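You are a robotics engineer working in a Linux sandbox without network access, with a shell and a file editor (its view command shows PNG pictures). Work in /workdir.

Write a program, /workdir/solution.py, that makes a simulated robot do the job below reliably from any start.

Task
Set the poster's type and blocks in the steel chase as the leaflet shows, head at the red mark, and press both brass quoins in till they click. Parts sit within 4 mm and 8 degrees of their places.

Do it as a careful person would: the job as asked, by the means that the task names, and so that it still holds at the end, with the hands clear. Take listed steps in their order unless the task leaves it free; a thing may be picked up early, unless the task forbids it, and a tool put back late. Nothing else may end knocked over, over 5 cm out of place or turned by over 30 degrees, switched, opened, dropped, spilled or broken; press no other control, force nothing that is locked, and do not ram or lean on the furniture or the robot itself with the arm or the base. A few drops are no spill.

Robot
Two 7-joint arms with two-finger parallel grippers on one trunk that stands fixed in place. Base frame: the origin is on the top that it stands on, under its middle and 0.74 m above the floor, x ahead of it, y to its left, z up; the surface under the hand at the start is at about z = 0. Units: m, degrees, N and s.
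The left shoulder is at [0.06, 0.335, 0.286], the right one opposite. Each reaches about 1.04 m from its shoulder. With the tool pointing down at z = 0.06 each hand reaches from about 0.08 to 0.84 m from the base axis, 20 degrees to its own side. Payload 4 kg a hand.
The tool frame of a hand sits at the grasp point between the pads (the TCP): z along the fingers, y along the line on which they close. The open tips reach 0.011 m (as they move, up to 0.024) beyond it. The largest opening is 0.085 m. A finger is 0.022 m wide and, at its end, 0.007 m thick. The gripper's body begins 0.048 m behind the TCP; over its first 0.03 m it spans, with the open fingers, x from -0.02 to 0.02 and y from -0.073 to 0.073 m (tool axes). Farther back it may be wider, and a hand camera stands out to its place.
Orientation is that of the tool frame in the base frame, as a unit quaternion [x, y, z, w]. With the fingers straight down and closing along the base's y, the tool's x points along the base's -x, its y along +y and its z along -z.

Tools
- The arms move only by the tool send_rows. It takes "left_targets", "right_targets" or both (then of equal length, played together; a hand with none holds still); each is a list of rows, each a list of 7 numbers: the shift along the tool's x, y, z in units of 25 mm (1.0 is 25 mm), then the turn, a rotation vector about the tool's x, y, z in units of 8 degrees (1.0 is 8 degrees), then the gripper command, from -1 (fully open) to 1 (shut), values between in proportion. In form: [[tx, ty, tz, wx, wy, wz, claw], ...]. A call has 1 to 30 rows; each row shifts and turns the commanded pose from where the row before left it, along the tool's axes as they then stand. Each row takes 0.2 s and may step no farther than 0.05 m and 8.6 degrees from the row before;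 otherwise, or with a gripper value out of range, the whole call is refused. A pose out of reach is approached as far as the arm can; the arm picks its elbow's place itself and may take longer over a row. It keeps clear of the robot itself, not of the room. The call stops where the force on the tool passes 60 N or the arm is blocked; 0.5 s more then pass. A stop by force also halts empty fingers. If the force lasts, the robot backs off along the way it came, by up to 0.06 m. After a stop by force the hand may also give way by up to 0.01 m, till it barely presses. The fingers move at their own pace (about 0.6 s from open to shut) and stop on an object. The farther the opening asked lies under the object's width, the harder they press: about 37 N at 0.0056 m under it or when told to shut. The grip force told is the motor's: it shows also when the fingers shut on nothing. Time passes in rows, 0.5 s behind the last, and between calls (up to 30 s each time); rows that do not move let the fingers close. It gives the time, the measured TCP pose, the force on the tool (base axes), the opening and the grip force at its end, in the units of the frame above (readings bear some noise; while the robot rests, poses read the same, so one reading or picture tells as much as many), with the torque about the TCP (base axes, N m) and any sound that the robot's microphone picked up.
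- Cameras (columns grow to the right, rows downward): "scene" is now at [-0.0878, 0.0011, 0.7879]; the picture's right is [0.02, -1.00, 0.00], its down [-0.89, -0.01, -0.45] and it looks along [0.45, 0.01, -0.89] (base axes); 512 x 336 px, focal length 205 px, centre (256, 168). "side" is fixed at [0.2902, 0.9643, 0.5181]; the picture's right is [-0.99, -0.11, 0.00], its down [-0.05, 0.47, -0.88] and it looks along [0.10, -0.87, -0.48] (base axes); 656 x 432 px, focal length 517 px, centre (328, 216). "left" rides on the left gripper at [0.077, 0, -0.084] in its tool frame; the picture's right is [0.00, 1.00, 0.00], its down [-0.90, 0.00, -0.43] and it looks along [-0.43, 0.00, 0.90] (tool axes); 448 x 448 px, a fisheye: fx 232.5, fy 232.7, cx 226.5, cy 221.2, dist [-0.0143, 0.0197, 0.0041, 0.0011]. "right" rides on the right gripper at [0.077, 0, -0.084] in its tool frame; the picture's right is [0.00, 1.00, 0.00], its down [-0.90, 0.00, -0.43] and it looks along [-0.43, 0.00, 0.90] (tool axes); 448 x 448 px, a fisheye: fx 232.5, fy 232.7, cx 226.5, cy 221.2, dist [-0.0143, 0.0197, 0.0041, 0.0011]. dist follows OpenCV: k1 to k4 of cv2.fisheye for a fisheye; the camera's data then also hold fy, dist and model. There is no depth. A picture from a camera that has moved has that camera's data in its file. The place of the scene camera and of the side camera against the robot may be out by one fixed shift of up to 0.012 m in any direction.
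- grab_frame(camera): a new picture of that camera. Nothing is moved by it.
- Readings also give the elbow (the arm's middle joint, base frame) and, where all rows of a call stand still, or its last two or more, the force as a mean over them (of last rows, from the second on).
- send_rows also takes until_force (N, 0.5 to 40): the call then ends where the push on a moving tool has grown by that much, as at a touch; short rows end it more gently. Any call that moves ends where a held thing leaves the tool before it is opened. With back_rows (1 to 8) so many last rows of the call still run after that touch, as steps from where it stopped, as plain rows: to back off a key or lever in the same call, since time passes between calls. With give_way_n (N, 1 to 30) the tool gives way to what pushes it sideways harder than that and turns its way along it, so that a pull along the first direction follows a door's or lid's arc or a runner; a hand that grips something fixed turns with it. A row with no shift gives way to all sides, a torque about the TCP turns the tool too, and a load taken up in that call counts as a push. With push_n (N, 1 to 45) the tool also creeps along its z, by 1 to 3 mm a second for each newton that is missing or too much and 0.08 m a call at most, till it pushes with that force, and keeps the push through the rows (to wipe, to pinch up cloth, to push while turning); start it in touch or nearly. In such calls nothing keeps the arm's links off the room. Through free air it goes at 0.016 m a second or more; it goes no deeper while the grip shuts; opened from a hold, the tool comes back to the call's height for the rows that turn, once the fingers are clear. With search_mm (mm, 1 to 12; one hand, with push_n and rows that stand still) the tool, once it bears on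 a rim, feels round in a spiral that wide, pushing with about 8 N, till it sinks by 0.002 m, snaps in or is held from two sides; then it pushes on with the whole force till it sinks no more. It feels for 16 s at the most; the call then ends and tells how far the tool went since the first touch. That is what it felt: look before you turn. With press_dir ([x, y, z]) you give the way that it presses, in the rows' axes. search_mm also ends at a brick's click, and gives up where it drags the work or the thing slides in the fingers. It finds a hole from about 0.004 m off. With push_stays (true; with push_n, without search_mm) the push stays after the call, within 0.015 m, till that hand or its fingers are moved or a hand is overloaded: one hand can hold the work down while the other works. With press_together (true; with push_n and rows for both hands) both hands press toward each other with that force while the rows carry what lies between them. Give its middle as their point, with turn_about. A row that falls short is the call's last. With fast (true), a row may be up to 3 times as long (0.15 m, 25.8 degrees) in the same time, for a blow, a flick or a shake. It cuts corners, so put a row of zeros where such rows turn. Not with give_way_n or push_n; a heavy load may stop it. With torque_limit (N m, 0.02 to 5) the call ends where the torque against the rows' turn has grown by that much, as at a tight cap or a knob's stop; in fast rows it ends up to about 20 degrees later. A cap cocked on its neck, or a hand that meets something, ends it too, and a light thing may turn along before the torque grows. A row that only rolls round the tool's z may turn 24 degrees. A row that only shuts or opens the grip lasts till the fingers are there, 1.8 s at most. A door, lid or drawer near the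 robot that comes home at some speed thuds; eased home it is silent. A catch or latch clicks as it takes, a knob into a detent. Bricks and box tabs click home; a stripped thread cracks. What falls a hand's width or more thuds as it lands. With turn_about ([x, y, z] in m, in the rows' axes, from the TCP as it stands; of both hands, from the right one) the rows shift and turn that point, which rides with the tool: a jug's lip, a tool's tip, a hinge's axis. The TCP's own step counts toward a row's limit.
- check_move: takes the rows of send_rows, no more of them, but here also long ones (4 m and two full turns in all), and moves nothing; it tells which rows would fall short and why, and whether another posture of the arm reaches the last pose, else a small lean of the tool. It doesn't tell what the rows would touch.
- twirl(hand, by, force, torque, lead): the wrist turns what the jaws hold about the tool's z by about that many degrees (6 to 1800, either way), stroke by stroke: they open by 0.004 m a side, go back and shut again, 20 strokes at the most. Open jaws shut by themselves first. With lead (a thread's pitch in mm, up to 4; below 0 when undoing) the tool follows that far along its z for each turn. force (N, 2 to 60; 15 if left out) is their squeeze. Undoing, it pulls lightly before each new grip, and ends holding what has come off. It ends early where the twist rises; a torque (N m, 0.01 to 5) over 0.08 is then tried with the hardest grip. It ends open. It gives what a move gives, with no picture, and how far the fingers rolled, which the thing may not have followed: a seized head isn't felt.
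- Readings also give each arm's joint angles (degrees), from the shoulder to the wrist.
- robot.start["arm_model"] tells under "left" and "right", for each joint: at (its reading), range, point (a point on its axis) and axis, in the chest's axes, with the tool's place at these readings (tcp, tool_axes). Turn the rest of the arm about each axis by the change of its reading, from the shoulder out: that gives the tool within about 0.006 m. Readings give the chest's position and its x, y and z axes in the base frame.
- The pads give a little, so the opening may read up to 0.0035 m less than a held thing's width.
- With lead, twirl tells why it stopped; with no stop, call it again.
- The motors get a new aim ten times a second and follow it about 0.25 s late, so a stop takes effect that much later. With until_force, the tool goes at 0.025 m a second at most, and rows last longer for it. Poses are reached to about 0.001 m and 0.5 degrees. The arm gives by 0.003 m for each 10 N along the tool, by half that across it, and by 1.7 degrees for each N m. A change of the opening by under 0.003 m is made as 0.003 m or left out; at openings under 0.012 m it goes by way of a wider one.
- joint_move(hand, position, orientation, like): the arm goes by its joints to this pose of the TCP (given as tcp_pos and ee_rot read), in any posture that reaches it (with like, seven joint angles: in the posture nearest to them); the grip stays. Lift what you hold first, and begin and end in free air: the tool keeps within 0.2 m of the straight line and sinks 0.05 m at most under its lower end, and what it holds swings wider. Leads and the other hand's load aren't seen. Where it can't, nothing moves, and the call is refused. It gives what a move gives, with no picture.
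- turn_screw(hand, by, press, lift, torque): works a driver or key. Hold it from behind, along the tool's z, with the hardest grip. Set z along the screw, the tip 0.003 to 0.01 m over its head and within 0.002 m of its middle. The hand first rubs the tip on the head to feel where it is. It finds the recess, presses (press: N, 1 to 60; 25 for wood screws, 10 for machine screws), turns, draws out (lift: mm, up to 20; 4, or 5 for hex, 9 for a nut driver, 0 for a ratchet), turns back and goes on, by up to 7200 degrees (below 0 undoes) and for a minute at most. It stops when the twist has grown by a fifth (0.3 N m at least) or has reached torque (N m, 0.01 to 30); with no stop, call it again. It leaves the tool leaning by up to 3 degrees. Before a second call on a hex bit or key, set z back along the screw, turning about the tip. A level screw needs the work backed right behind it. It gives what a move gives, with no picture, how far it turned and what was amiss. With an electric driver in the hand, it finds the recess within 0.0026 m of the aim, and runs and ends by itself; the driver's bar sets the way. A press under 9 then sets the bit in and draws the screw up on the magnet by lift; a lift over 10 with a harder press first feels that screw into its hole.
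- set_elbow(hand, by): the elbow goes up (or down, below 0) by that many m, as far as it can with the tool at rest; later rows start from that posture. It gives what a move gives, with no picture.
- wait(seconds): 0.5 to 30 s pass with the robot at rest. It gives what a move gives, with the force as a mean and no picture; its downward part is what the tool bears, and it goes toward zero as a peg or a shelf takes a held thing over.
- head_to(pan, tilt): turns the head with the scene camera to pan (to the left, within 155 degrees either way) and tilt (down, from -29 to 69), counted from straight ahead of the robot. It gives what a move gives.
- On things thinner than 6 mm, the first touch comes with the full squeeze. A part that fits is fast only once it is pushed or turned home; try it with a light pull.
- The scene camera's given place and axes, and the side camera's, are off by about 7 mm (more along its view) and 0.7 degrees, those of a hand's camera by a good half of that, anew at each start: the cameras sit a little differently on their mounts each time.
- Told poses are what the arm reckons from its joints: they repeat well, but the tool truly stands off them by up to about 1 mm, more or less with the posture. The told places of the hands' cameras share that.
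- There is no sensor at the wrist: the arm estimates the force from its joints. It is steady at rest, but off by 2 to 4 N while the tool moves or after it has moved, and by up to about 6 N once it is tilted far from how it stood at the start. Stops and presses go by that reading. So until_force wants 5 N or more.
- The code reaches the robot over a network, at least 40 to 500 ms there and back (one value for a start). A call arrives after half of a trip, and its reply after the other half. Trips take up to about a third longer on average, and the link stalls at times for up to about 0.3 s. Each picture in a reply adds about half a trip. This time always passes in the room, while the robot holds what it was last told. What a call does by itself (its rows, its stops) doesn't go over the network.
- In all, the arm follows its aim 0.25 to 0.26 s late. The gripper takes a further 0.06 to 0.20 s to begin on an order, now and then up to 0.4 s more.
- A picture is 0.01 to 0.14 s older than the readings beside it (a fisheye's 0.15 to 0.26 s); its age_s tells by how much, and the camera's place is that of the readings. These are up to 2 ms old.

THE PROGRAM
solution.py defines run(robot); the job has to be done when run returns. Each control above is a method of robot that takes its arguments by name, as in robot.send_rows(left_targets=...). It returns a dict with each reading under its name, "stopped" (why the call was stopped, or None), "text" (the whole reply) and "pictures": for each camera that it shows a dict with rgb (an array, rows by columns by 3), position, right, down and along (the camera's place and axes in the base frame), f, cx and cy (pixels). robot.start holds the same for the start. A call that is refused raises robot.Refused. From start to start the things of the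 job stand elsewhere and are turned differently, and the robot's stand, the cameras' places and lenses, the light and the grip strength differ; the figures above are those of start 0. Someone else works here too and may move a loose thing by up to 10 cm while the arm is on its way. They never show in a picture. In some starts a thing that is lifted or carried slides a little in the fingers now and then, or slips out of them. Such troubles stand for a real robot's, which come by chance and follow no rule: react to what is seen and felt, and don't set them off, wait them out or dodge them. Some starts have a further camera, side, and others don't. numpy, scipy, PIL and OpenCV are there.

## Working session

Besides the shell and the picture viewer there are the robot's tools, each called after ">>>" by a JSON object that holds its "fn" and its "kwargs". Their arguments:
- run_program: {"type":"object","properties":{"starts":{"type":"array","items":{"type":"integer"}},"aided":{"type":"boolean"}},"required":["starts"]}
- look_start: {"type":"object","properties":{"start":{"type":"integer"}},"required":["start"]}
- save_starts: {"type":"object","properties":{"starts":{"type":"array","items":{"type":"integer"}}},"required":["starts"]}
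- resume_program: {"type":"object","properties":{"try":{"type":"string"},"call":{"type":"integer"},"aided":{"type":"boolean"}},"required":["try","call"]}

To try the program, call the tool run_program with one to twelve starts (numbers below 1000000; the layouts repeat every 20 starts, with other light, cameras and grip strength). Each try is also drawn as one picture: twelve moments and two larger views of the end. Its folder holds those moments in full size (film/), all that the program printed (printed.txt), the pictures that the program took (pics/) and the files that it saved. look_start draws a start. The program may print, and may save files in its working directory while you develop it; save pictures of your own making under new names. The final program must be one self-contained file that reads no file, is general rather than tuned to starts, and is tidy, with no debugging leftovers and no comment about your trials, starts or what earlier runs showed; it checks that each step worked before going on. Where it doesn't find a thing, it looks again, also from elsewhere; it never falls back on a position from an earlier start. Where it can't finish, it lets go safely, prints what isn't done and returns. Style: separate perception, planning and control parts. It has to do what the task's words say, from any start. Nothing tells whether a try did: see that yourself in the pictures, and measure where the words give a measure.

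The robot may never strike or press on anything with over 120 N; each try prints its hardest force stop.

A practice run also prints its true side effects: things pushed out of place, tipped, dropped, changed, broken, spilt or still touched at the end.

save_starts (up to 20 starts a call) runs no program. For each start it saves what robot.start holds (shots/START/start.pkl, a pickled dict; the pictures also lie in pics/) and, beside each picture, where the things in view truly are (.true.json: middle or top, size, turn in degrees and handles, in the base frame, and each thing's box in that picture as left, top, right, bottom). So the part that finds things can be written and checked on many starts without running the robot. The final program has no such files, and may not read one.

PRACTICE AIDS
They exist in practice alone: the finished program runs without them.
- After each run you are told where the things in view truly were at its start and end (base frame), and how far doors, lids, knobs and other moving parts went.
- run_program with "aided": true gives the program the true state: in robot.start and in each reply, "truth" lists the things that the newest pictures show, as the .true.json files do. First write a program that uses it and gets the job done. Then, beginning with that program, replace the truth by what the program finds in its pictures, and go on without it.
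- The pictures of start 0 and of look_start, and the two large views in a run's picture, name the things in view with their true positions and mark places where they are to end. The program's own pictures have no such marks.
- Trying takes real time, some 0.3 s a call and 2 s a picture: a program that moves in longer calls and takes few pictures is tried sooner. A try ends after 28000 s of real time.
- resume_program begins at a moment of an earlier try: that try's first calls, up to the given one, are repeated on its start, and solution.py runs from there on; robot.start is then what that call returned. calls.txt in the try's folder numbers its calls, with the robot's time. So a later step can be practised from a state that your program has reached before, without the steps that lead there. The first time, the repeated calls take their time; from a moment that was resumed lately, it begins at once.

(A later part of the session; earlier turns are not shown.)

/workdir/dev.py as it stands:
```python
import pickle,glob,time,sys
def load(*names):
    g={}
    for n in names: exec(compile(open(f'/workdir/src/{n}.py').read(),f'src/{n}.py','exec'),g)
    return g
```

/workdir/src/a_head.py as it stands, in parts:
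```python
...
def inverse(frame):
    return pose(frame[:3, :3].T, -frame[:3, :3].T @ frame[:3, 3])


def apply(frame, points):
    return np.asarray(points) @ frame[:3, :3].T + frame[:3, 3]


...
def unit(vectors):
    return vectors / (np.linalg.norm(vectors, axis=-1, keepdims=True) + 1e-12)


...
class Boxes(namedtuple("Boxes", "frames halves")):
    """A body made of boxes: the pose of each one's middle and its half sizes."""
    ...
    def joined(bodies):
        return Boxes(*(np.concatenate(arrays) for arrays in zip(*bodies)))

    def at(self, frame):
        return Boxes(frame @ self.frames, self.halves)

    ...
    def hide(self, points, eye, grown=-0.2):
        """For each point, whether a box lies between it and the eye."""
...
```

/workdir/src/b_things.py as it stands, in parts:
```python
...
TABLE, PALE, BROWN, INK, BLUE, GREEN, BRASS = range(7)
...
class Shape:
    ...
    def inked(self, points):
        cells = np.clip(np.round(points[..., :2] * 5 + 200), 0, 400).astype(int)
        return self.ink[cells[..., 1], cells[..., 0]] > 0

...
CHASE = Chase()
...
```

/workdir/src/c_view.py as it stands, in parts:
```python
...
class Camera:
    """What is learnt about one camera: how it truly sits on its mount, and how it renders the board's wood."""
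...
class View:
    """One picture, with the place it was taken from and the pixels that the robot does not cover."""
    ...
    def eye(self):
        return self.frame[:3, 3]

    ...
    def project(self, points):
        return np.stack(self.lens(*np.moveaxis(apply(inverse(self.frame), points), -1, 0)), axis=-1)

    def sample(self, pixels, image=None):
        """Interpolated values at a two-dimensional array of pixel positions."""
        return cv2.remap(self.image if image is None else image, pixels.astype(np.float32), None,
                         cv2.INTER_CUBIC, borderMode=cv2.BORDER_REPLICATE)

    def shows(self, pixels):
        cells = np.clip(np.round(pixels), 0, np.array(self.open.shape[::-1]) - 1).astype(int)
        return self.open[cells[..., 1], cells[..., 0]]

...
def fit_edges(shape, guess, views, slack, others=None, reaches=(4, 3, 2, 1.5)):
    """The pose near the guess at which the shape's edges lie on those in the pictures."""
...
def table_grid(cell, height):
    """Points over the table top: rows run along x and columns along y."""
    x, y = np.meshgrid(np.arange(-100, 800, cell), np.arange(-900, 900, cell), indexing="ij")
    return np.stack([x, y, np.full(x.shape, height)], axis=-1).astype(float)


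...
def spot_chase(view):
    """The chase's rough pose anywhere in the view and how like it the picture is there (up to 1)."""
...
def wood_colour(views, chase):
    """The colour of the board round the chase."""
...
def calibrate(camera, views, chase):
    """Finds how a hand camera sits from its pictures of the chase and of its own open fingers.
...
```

View /workdir/v/leafB.png

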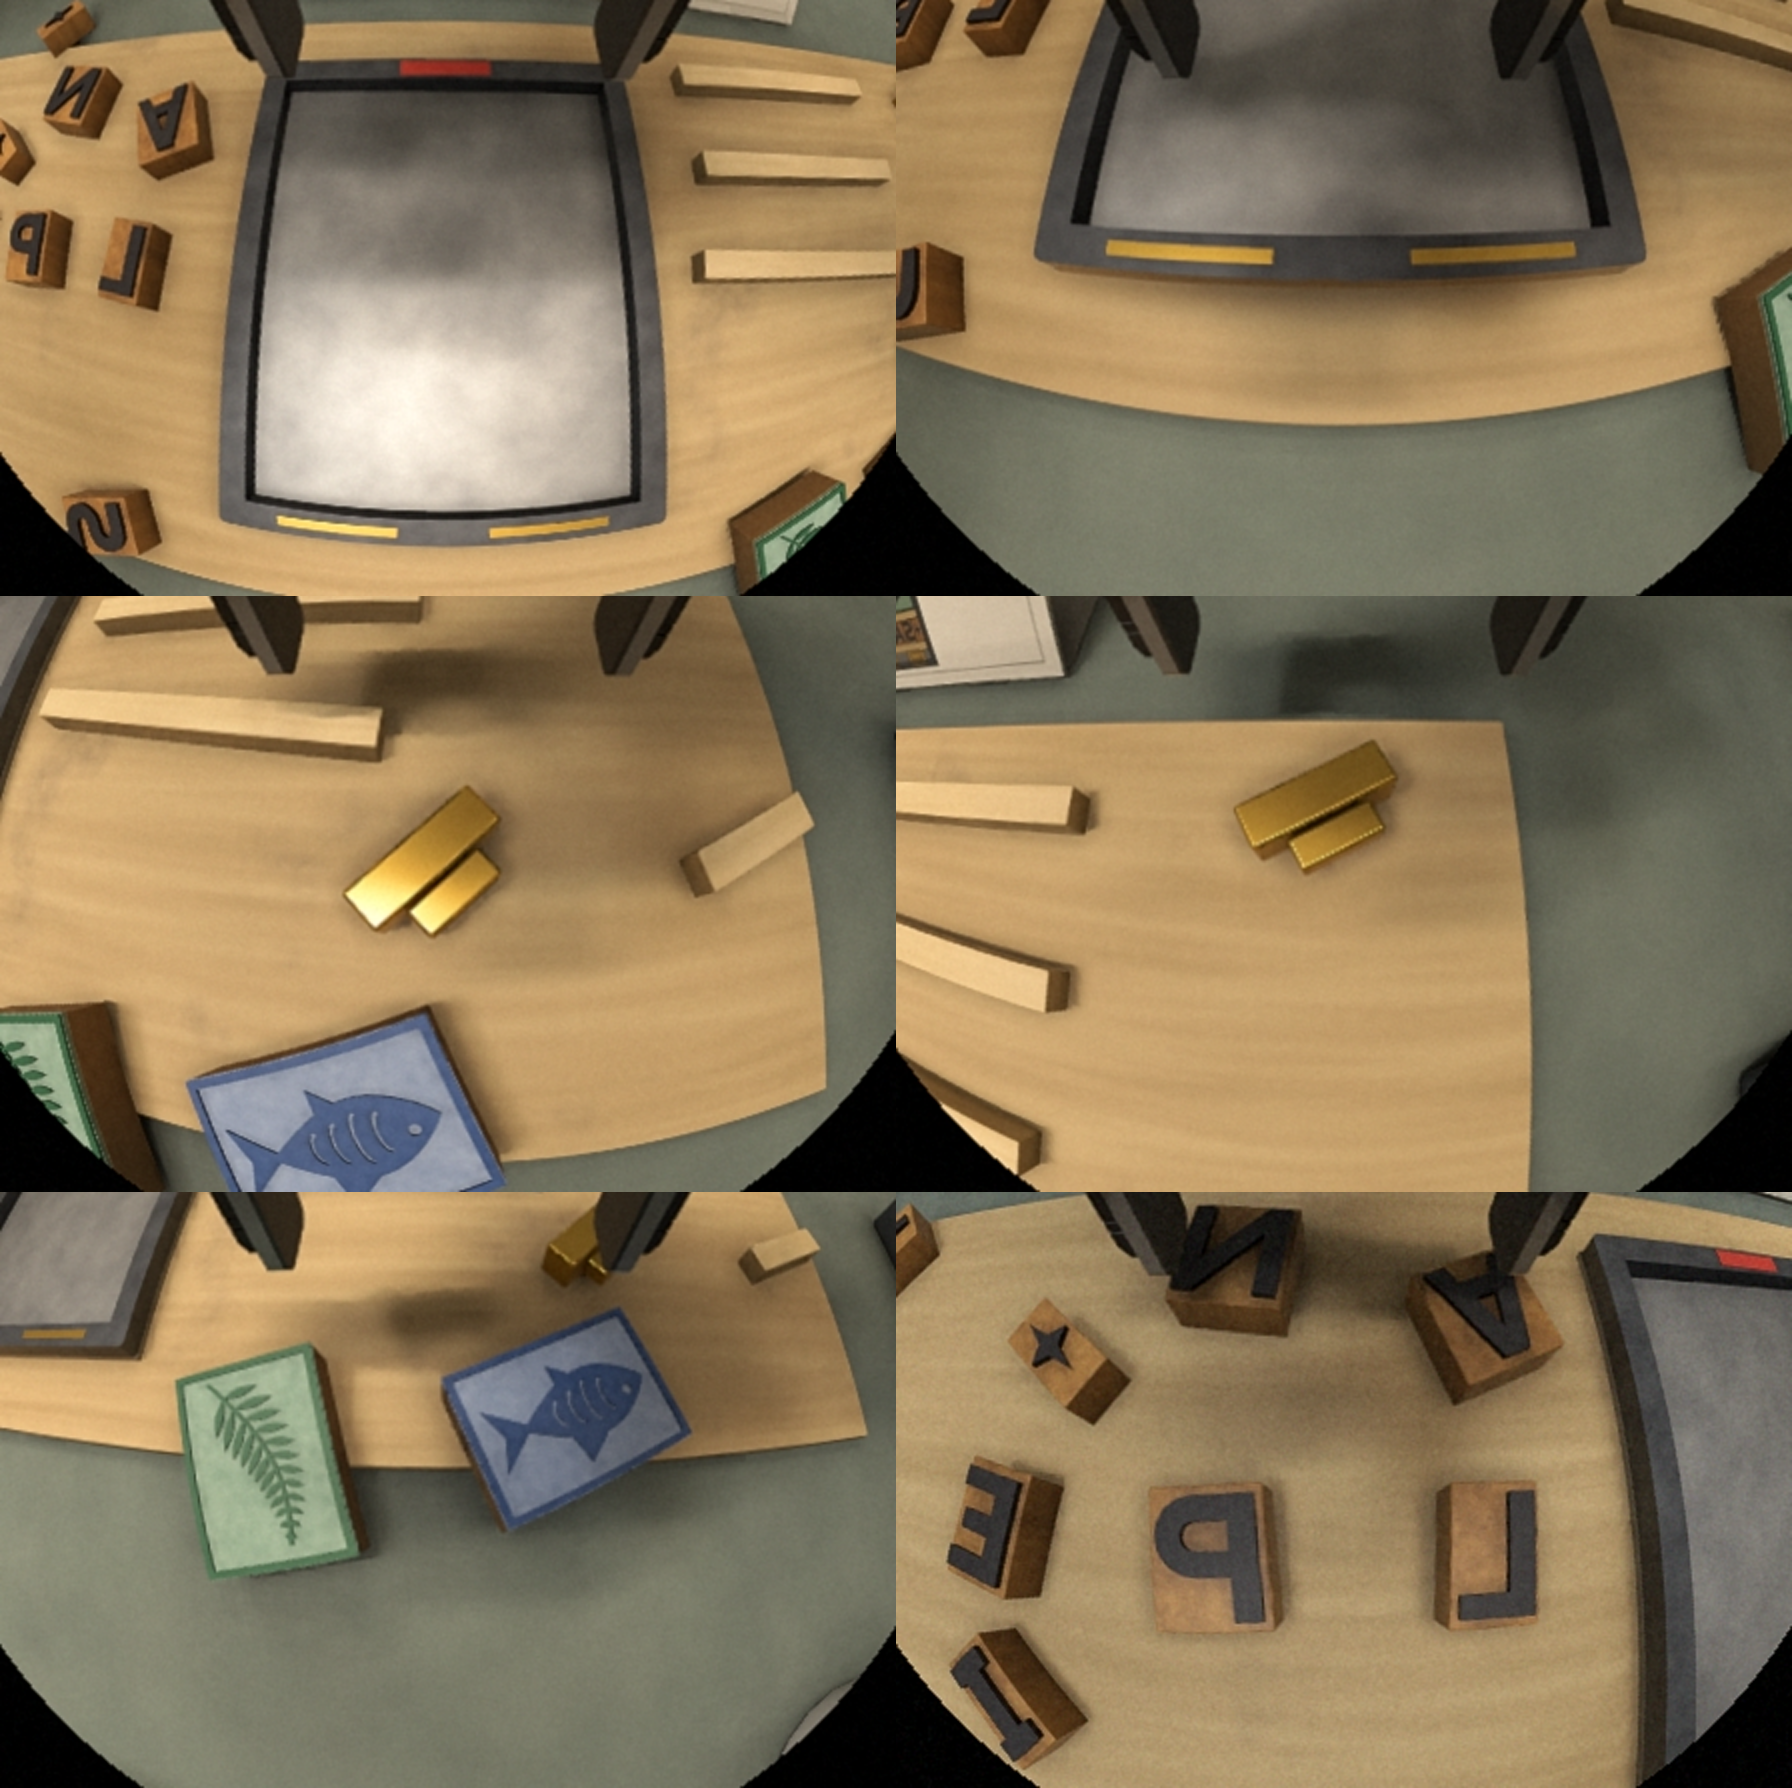

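View /workdir/v/leafA.png

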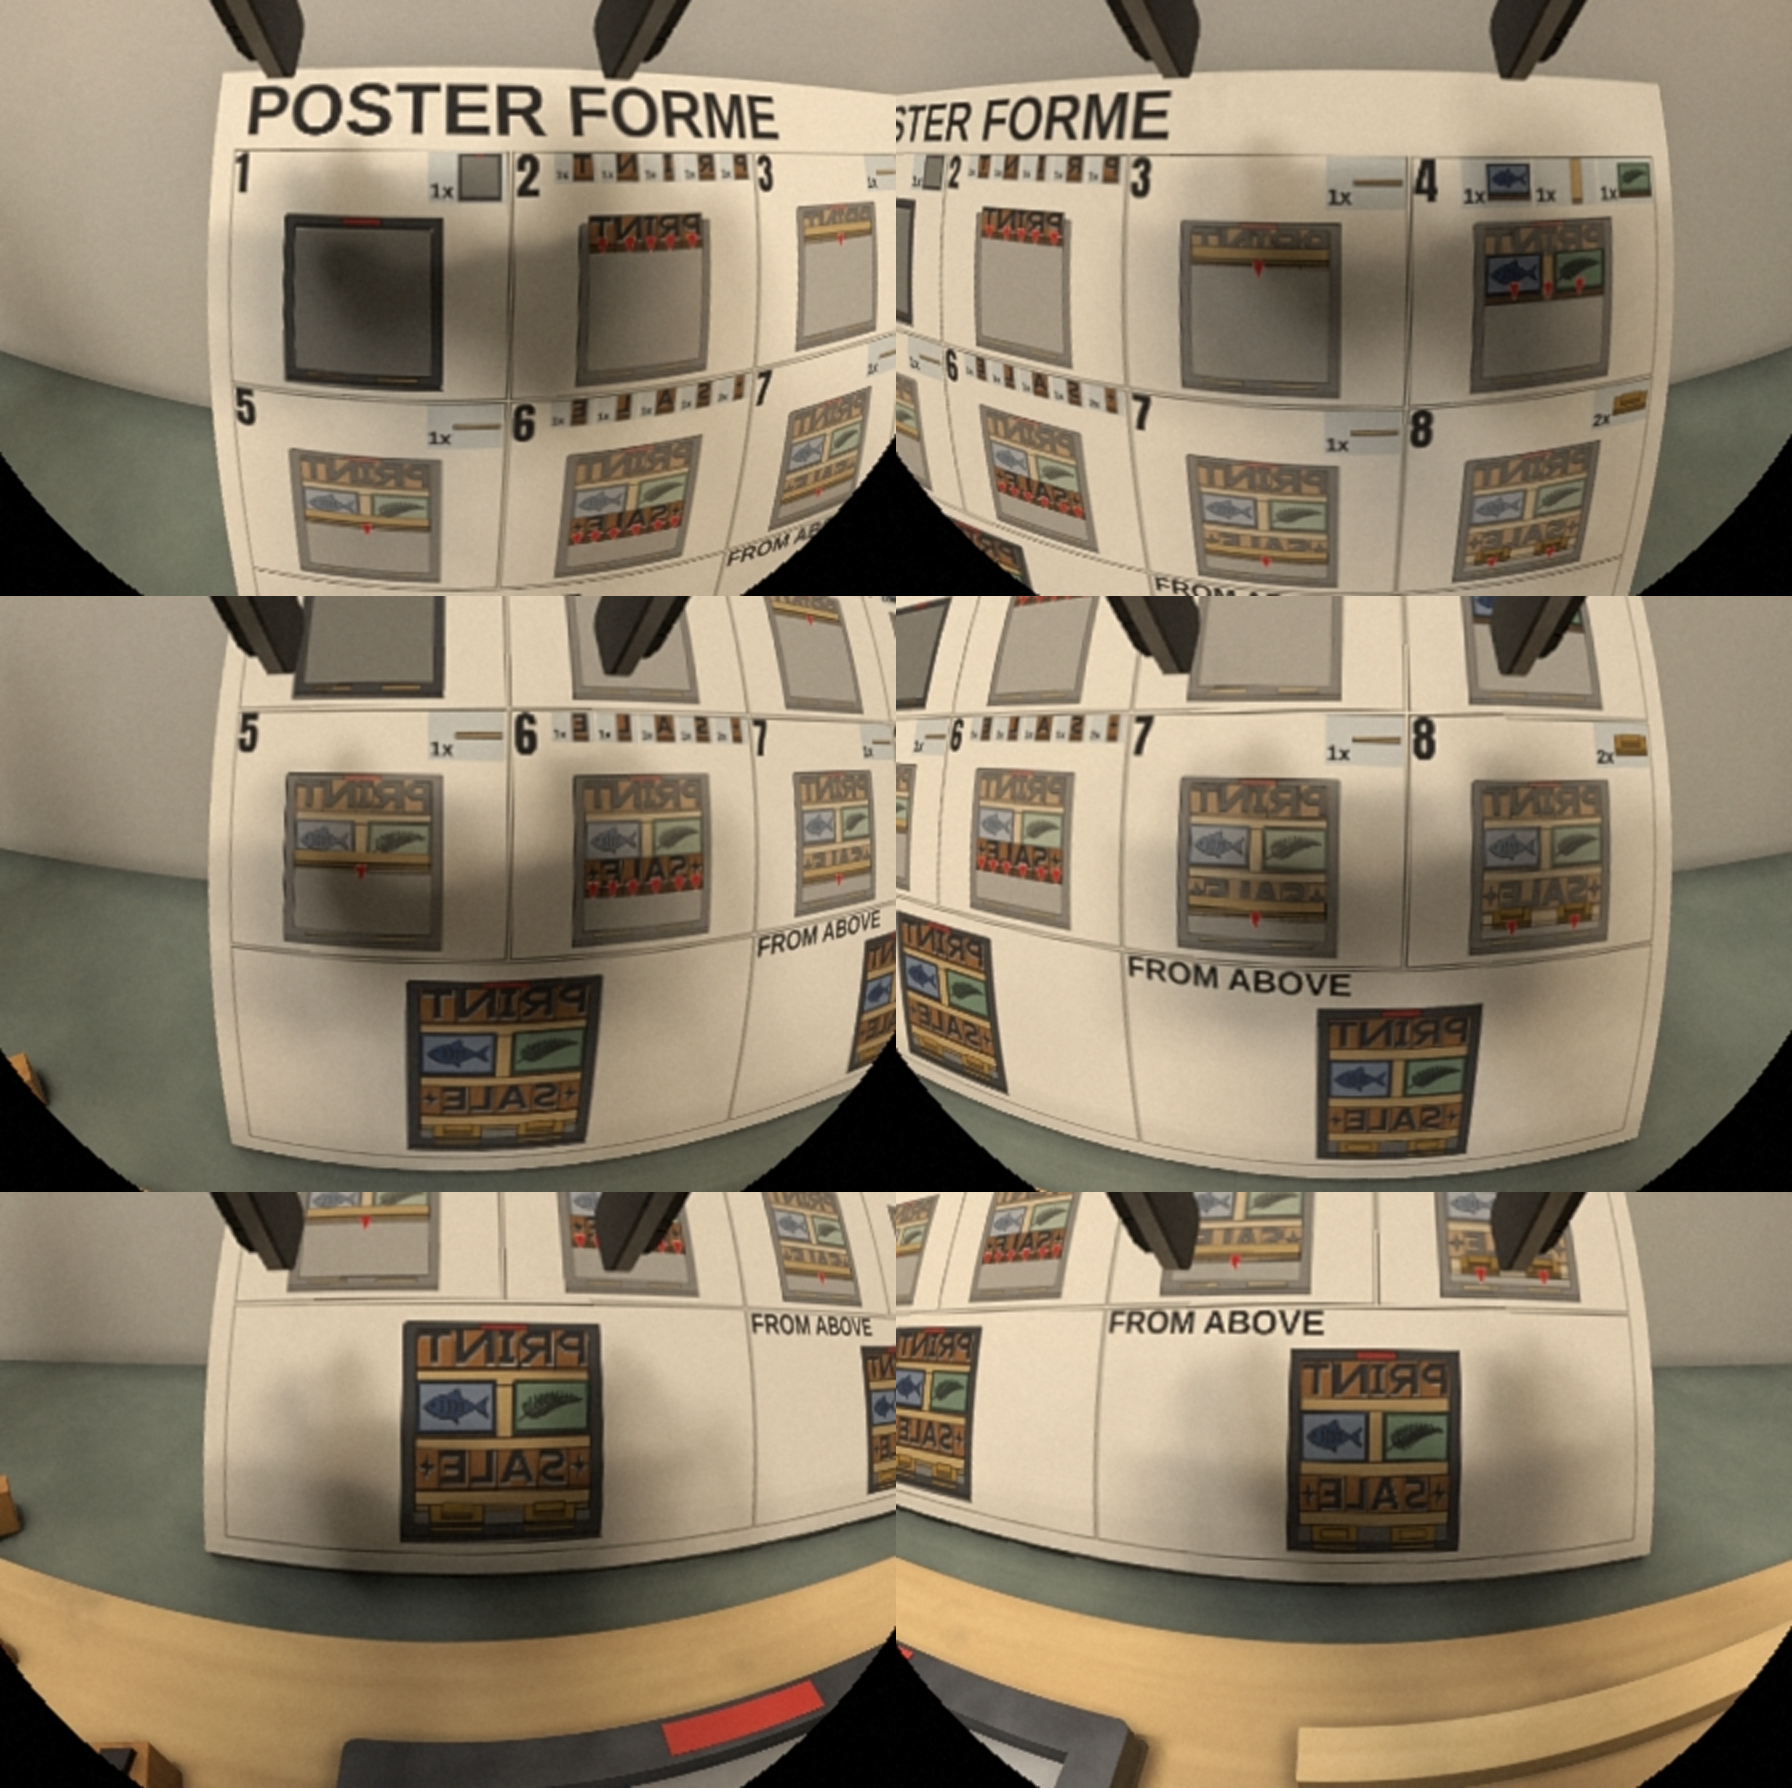

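```bash
cd /workdir && cat > prep.py <<'E'
from dev import *
globals().update(load('a_head','b_things','c_view'))
out={}
for f in sorted(glob.glob('runs/007_*/survey.pkl')):
    d=pickle.load(open(f,'rb')); s=int(f.split('start')[1].split('/')[0])
    cams={n:Camera() for n in('scene','left','right')}
    V=[View(p,cams[n],l,t,o) for p,n,l,t,o,_ in d]
    ch,_=spot_chase(V[1]); ch=calibrate(cams['right'],V[1:4],ch); ch2=calibrate(cams['left'],V[10:13],ch)
    cams['right'].wood=wood_colour(V[1:4],ch);cams['left'].wood=wood_colour(V[10:13],ch);cams['scene'].wood=wood_colour(V[:1],ch)
    out[s]=dict(file=f,cams={n:(c.error,c.wood) for n,c in cams.items()},chase=ch,truth=d[0][5])
    print(s,cams['right'].wood.round(),cams['left'].wood.round())
pickle.dump(out,open('cal.pkl','wb'))
E
python3 prep.py; cat >> dev.py <<'E'
def scene(g,s):
    c=pickle.load(open('/workdir/cal.pkl','rb'))[s]
    d=pickle.load(open('/workdir/'+c['file'],'rb'))
    cams={n:g['Camera']() for n in c['cams']}
    for n,(e,w) in c['cams'].items(): cams[n].error,cams[n].wood=e,w
    return [g['View'](p,cams[n],l,t,o) for p,n,l,t,o,_ in d],c['chase'],c['truth']
STARTS=[20,21,23,24,25,26,27,30,35,36,38,39]
def truth_parts(g,truth):
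    import numpy as np
    out=[]
    for t in truth:
        n=t['name']
        sh=g[n[-1].upper()] if 'letter' in n else {'long':g['LONG_STICK'],'short':g['SHORT_STICK'],'fern':g['FERN'],'fish':g['FISH'],'star':g['STAR'],'brass':g['QUOIN']}.get(n.split()[0])
        if sh is None: continue
        out.append((sh,g['shift'](*1000*np.array(t['centre']))@g['turn'](t['yaw']*g['Z'])@g['shift'](0,0,-sh.relief/2),t['tilt']))
    return out
E
cat > col.py <<'E'
from dev import *
g=load('a_head','b_things','c_view');globals().update(g)
rng=np.random.default_rng(0);data={}
def add(k,v,p,oth=None):
    if oth is not None: p=p[~oth.hide(p+0.6*unit(v.eye-p),v.eye,-0.1)]
    if not len(p): return
    px=v.project(p);ok=v.shows(px)
    if ok.any(): data.setdefault(k,[]).append(np.hstack([v.sample(px[None])[0][ok],np.tile(v.camera.wood,(ok.sum(),1))]))
for s in STARTS:
    V,ch,tr=scene(g,s);parts=truth_parts(g,tr);V=V[1:]
    allb=Boxes.joined([sh.solid.at(f) for sh,f,t in parts]+[CHASE.solid.at(ch)])
    for sh,f,t in parts:
        if t: continue
        vs=[v for v in V if np.linalg.norm((v.eye-f[:3,3])[:2])<230]
        f=fit_edges(sh,f,vs,(1,1,1,1,1,1))
        for v in vs:
            p=np.c_[rng.uniform(-1,1,(40,2))*(sh.half[:2]-2),np.full(40,sh.half[2])]
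            if sh.relief:
                near=np.mean([sh.inked(p+d) for d in itertools.product((-2,0,2),(-2,0,2),(0,))],0)
                far=np.mean([sh.inked(p+d) for d in itertools.product((-3.5,0,3.5),(-3.5,0,3.5),(0,))],0)
                add('ink',v,apply(f,p[near==1]+3*Z));add('browntop',v,apply(f,p[far==0]))
            else: add({PALE:'paletop',BLUE:'blue',GREEN:'green'}[sh.top],v,apply(f,p))
            e=unit(apply(inverse(f),v.eye))
            for a in(0,1):
                if abs(e[a])>.45:
                    p=rng.uniform(-1,1,(10,3))*(sh.half-4);p[:,a]=np.sign(e[a])*sh.half[a]
                    add('paleside' if sh.is_stick else 'brownside',v,apply(f,p),allb)
    big=Boxes(allb.frames,allb.halves+12)
    for v in V:
        p=np.c_[rng.uniform(-1,1,(150,2))*230+v.eye[:2],np.full(150,6)];p=p[~big.hide(p,v.eye,0)];q=p-ch[:3,3]
        add('board',v,p[(abs(q[:,0])<130)&(abs(q[:,1])<420)])
        add('table',v,p[((abs(q[:,0])>175)|(abs(q[:,1])>465))&(q[:,0]<160)&(p[:,0]>90)&(abs(q[:,1])<500)])
data={k:np.vstack(x) for k,x in data.items()};pickle.dump(data,open('col.pkl','wb'))
for k,x in data.items(): print(k,len(x))
E
python3 col.py; python3 -c "import matplotlib; print(matplotlib.__version__)"; python3 -c "import sklearn"
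```

```text
20 [194. 166. 120.] [181. 154. 111.]
21 [189. 161. 113.] [188. 157. 107.]
23 [173. 147. 110.] [194. 158. 114.]
24 [210. 182. 129.] [239. 199. 133.]
25 [223. 186. 127.] [230. 180. 118.]
26 [202. 173. 122.] [195. 164. 115.]
27 [220. 185. 125.] [241. 198. 130.]
30 [207. 159. 103.] [214. 175. 116.]
35 [223. 171. 117.] [205. 172. 123.]
36 [231. 186. 123.] [210. 170. 113.]
38 [216. 183. 133.] [197. 163. 116.]
39 [196. 155. 107.] [223. 185. 130.]
brownside 3040
ink 4326
browntop 2817
paletop 4614
paleside 487
blue 2217
board 4824
table 2912
green 2421Traceback (most recent call last):
  File "<string>", line 1, in <module>
    import matplotlib; print(matplotlib.__version__)
    ^^^^^^^^^^^^^^^^^
ModuleNotFoundError: No module named 'matplotlib'
Traceback (most recent call last):
  File "<string>", line 1, in <module>
    import sklearn
ModuleNotFoundError: No module named 'sklearn'
```

```bash
cd /workdir && cat > col2.py <<'E'
from dev import *
g=load('a_head','b_things','c_view');globals().update(g)
data=pickle.load(open('col.pkl','rb'))
Q=[(268,106),(155,211),(1043,100),(1113,198),(295,475),(262,580),(1098,412),(1122,507),(300,741),(284,822),(1087,718),(1061,812),(185,1053),(270,1133),(1038,1082),(1102,1103),(300,1457),(209,1516),(1092,1397),(1123,1496),(215,1701),(240,1807),(1135,1762),(1084,1810)]
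br=[];QP={}
for i,s in enumerate(STARTS):
    V,ch,tr=scene(g,s);G=table_grid(1,23)
    px=V[6].project(G)
    for u,v in Q[2*i:2*i+2]:
        u=u%816+20;v=v%330
        k=np.unravel_index(np.linalg.norm(px-(u,v),axis=2).argmin(),G.shape[:2]);p=G[k];QP.setdefault(s,[]).append(p)
        for w in V[4:10]:
            if np.linalg.norm((w.eye-p)[:2])<260:
                q=w.project(p+np.random.uniform(-2.5,2.5,(1,12,3))*(1,1,0));ok=w.shows(q)[0]
                br.append(np.hstack([w.sample(q)[0][ok],np.tile(w.camera.wood,(ok.sum(),1))]))
data['brass']=np.vstack(br);pickle.dump(data,open('col.pkl','wb'));pickle.dump(QP,open('quoins.pkl','wb'))
cols=dict(board=(0,200,255),table=(128,128,128),paletop=(255,255,255),paleside=(255,0,255),brownside=(0,0,200),browntop=(0,110,255),ink=(255,255,0),blue=(255,60,0),green=(0,200,0),brass=(0,255,160))
im=np.zeros((1400,1400,3),np.uint8)
def F(x):
    l=np.log(np.maximum(x[:,:3],0)*(200,168,118)/x[:,3:]+10);return l[:,0]-l[:,1],l[:,1]-l[:,2],l[:,1]-np.log(178)
for k,c in cols.items():
    a,b,l=F(data[k][np.random.permutation(len(data[k]))[:1500]])
    print(k,[np.percentile(z,[2,16,50,84,98]).round(2).tolist() for z in(a,b,l)])
    for x,y,z in zip(a,b,l):
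        for p in((250+x*600,500-y*400),(950+x*600,100-z*250),(300+y*500,800-z*250)): cv2.circle(im,(int(p[0]),int(p[1])),1,c,-1)
cv2.imwrite('v/a.png',im)
E
python3 col2.py
```

```text
board [[0.06, 0.15, 0.16, 0.18, 0.22], [0.28, 0.31, 0.33, 0.35, 0.41], [-0.49, -0.15, 0.02, 0.12, 0.26]]
table [[-0.08, -0.06, -0.04, -0.02, 0.0], [0.07, 0.1, 0.12, 0.13, 0.15], [-0.7, -0.45, -0.27, -0.17, -0.09]]
paletop [[-0.0, 0.05, 0.12, 0.15, 0.18], [0.2, 0.26, 0.29, 0.31, 0.35], [-0.18, 0.04, 0.2, 0.27, 0.32]]
paleside [[0.2, 0.24, 0.26, 0.3, 0.33], [0.39, 0.44, 0.48, 0.55, 0.63], [-1.43, -1.23, -0.81, -0.57, -0.43]]
brownside [[0.24, 0.34, 0.38, 0.41, 0.45], [0.4, 0.53, 0.62, 0.68, 0.78], [-1.51, -1.28, -1.1, -0.94, -0.77]]
browntop [[0.25, 0.27, 0.3, 0.32, 0.35], [0.32, 0.39, 0.46, 0.52, 0.57], [-0.9, -0.52, -0.25, -0.14, -0.05]]
ink [[0.02, 0.05, 0.08, 0.14, 0.21], [-0.0, 0.03, 0.06, 0.12, 0.23], [-1.5, -1.14, -0.95, -0.81, -0.67]]
blue [[-0.23, -0.15, -0.07, -0.05, -0.02], [-0.34, -0.27, -0.13, -0.1, -0.07], [-0.63, -0.42, -0.09, 0.09, 0.2]]
green [[-0.36, -0.23, -0.14, -0.12, -0.08], [0.13, 0.14, 0.16, 0.24, 0.32], [-0.5, -0.26, -0.0, 0.13, 0.23]]
brass [[-0.09, 0.02, 0.24, 0.26, 0.33], [0.0, 0.43, 0.83, 0.88, 0.95], [-0.71, -0.38, -0.13, 0.3, 0.45]]
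```

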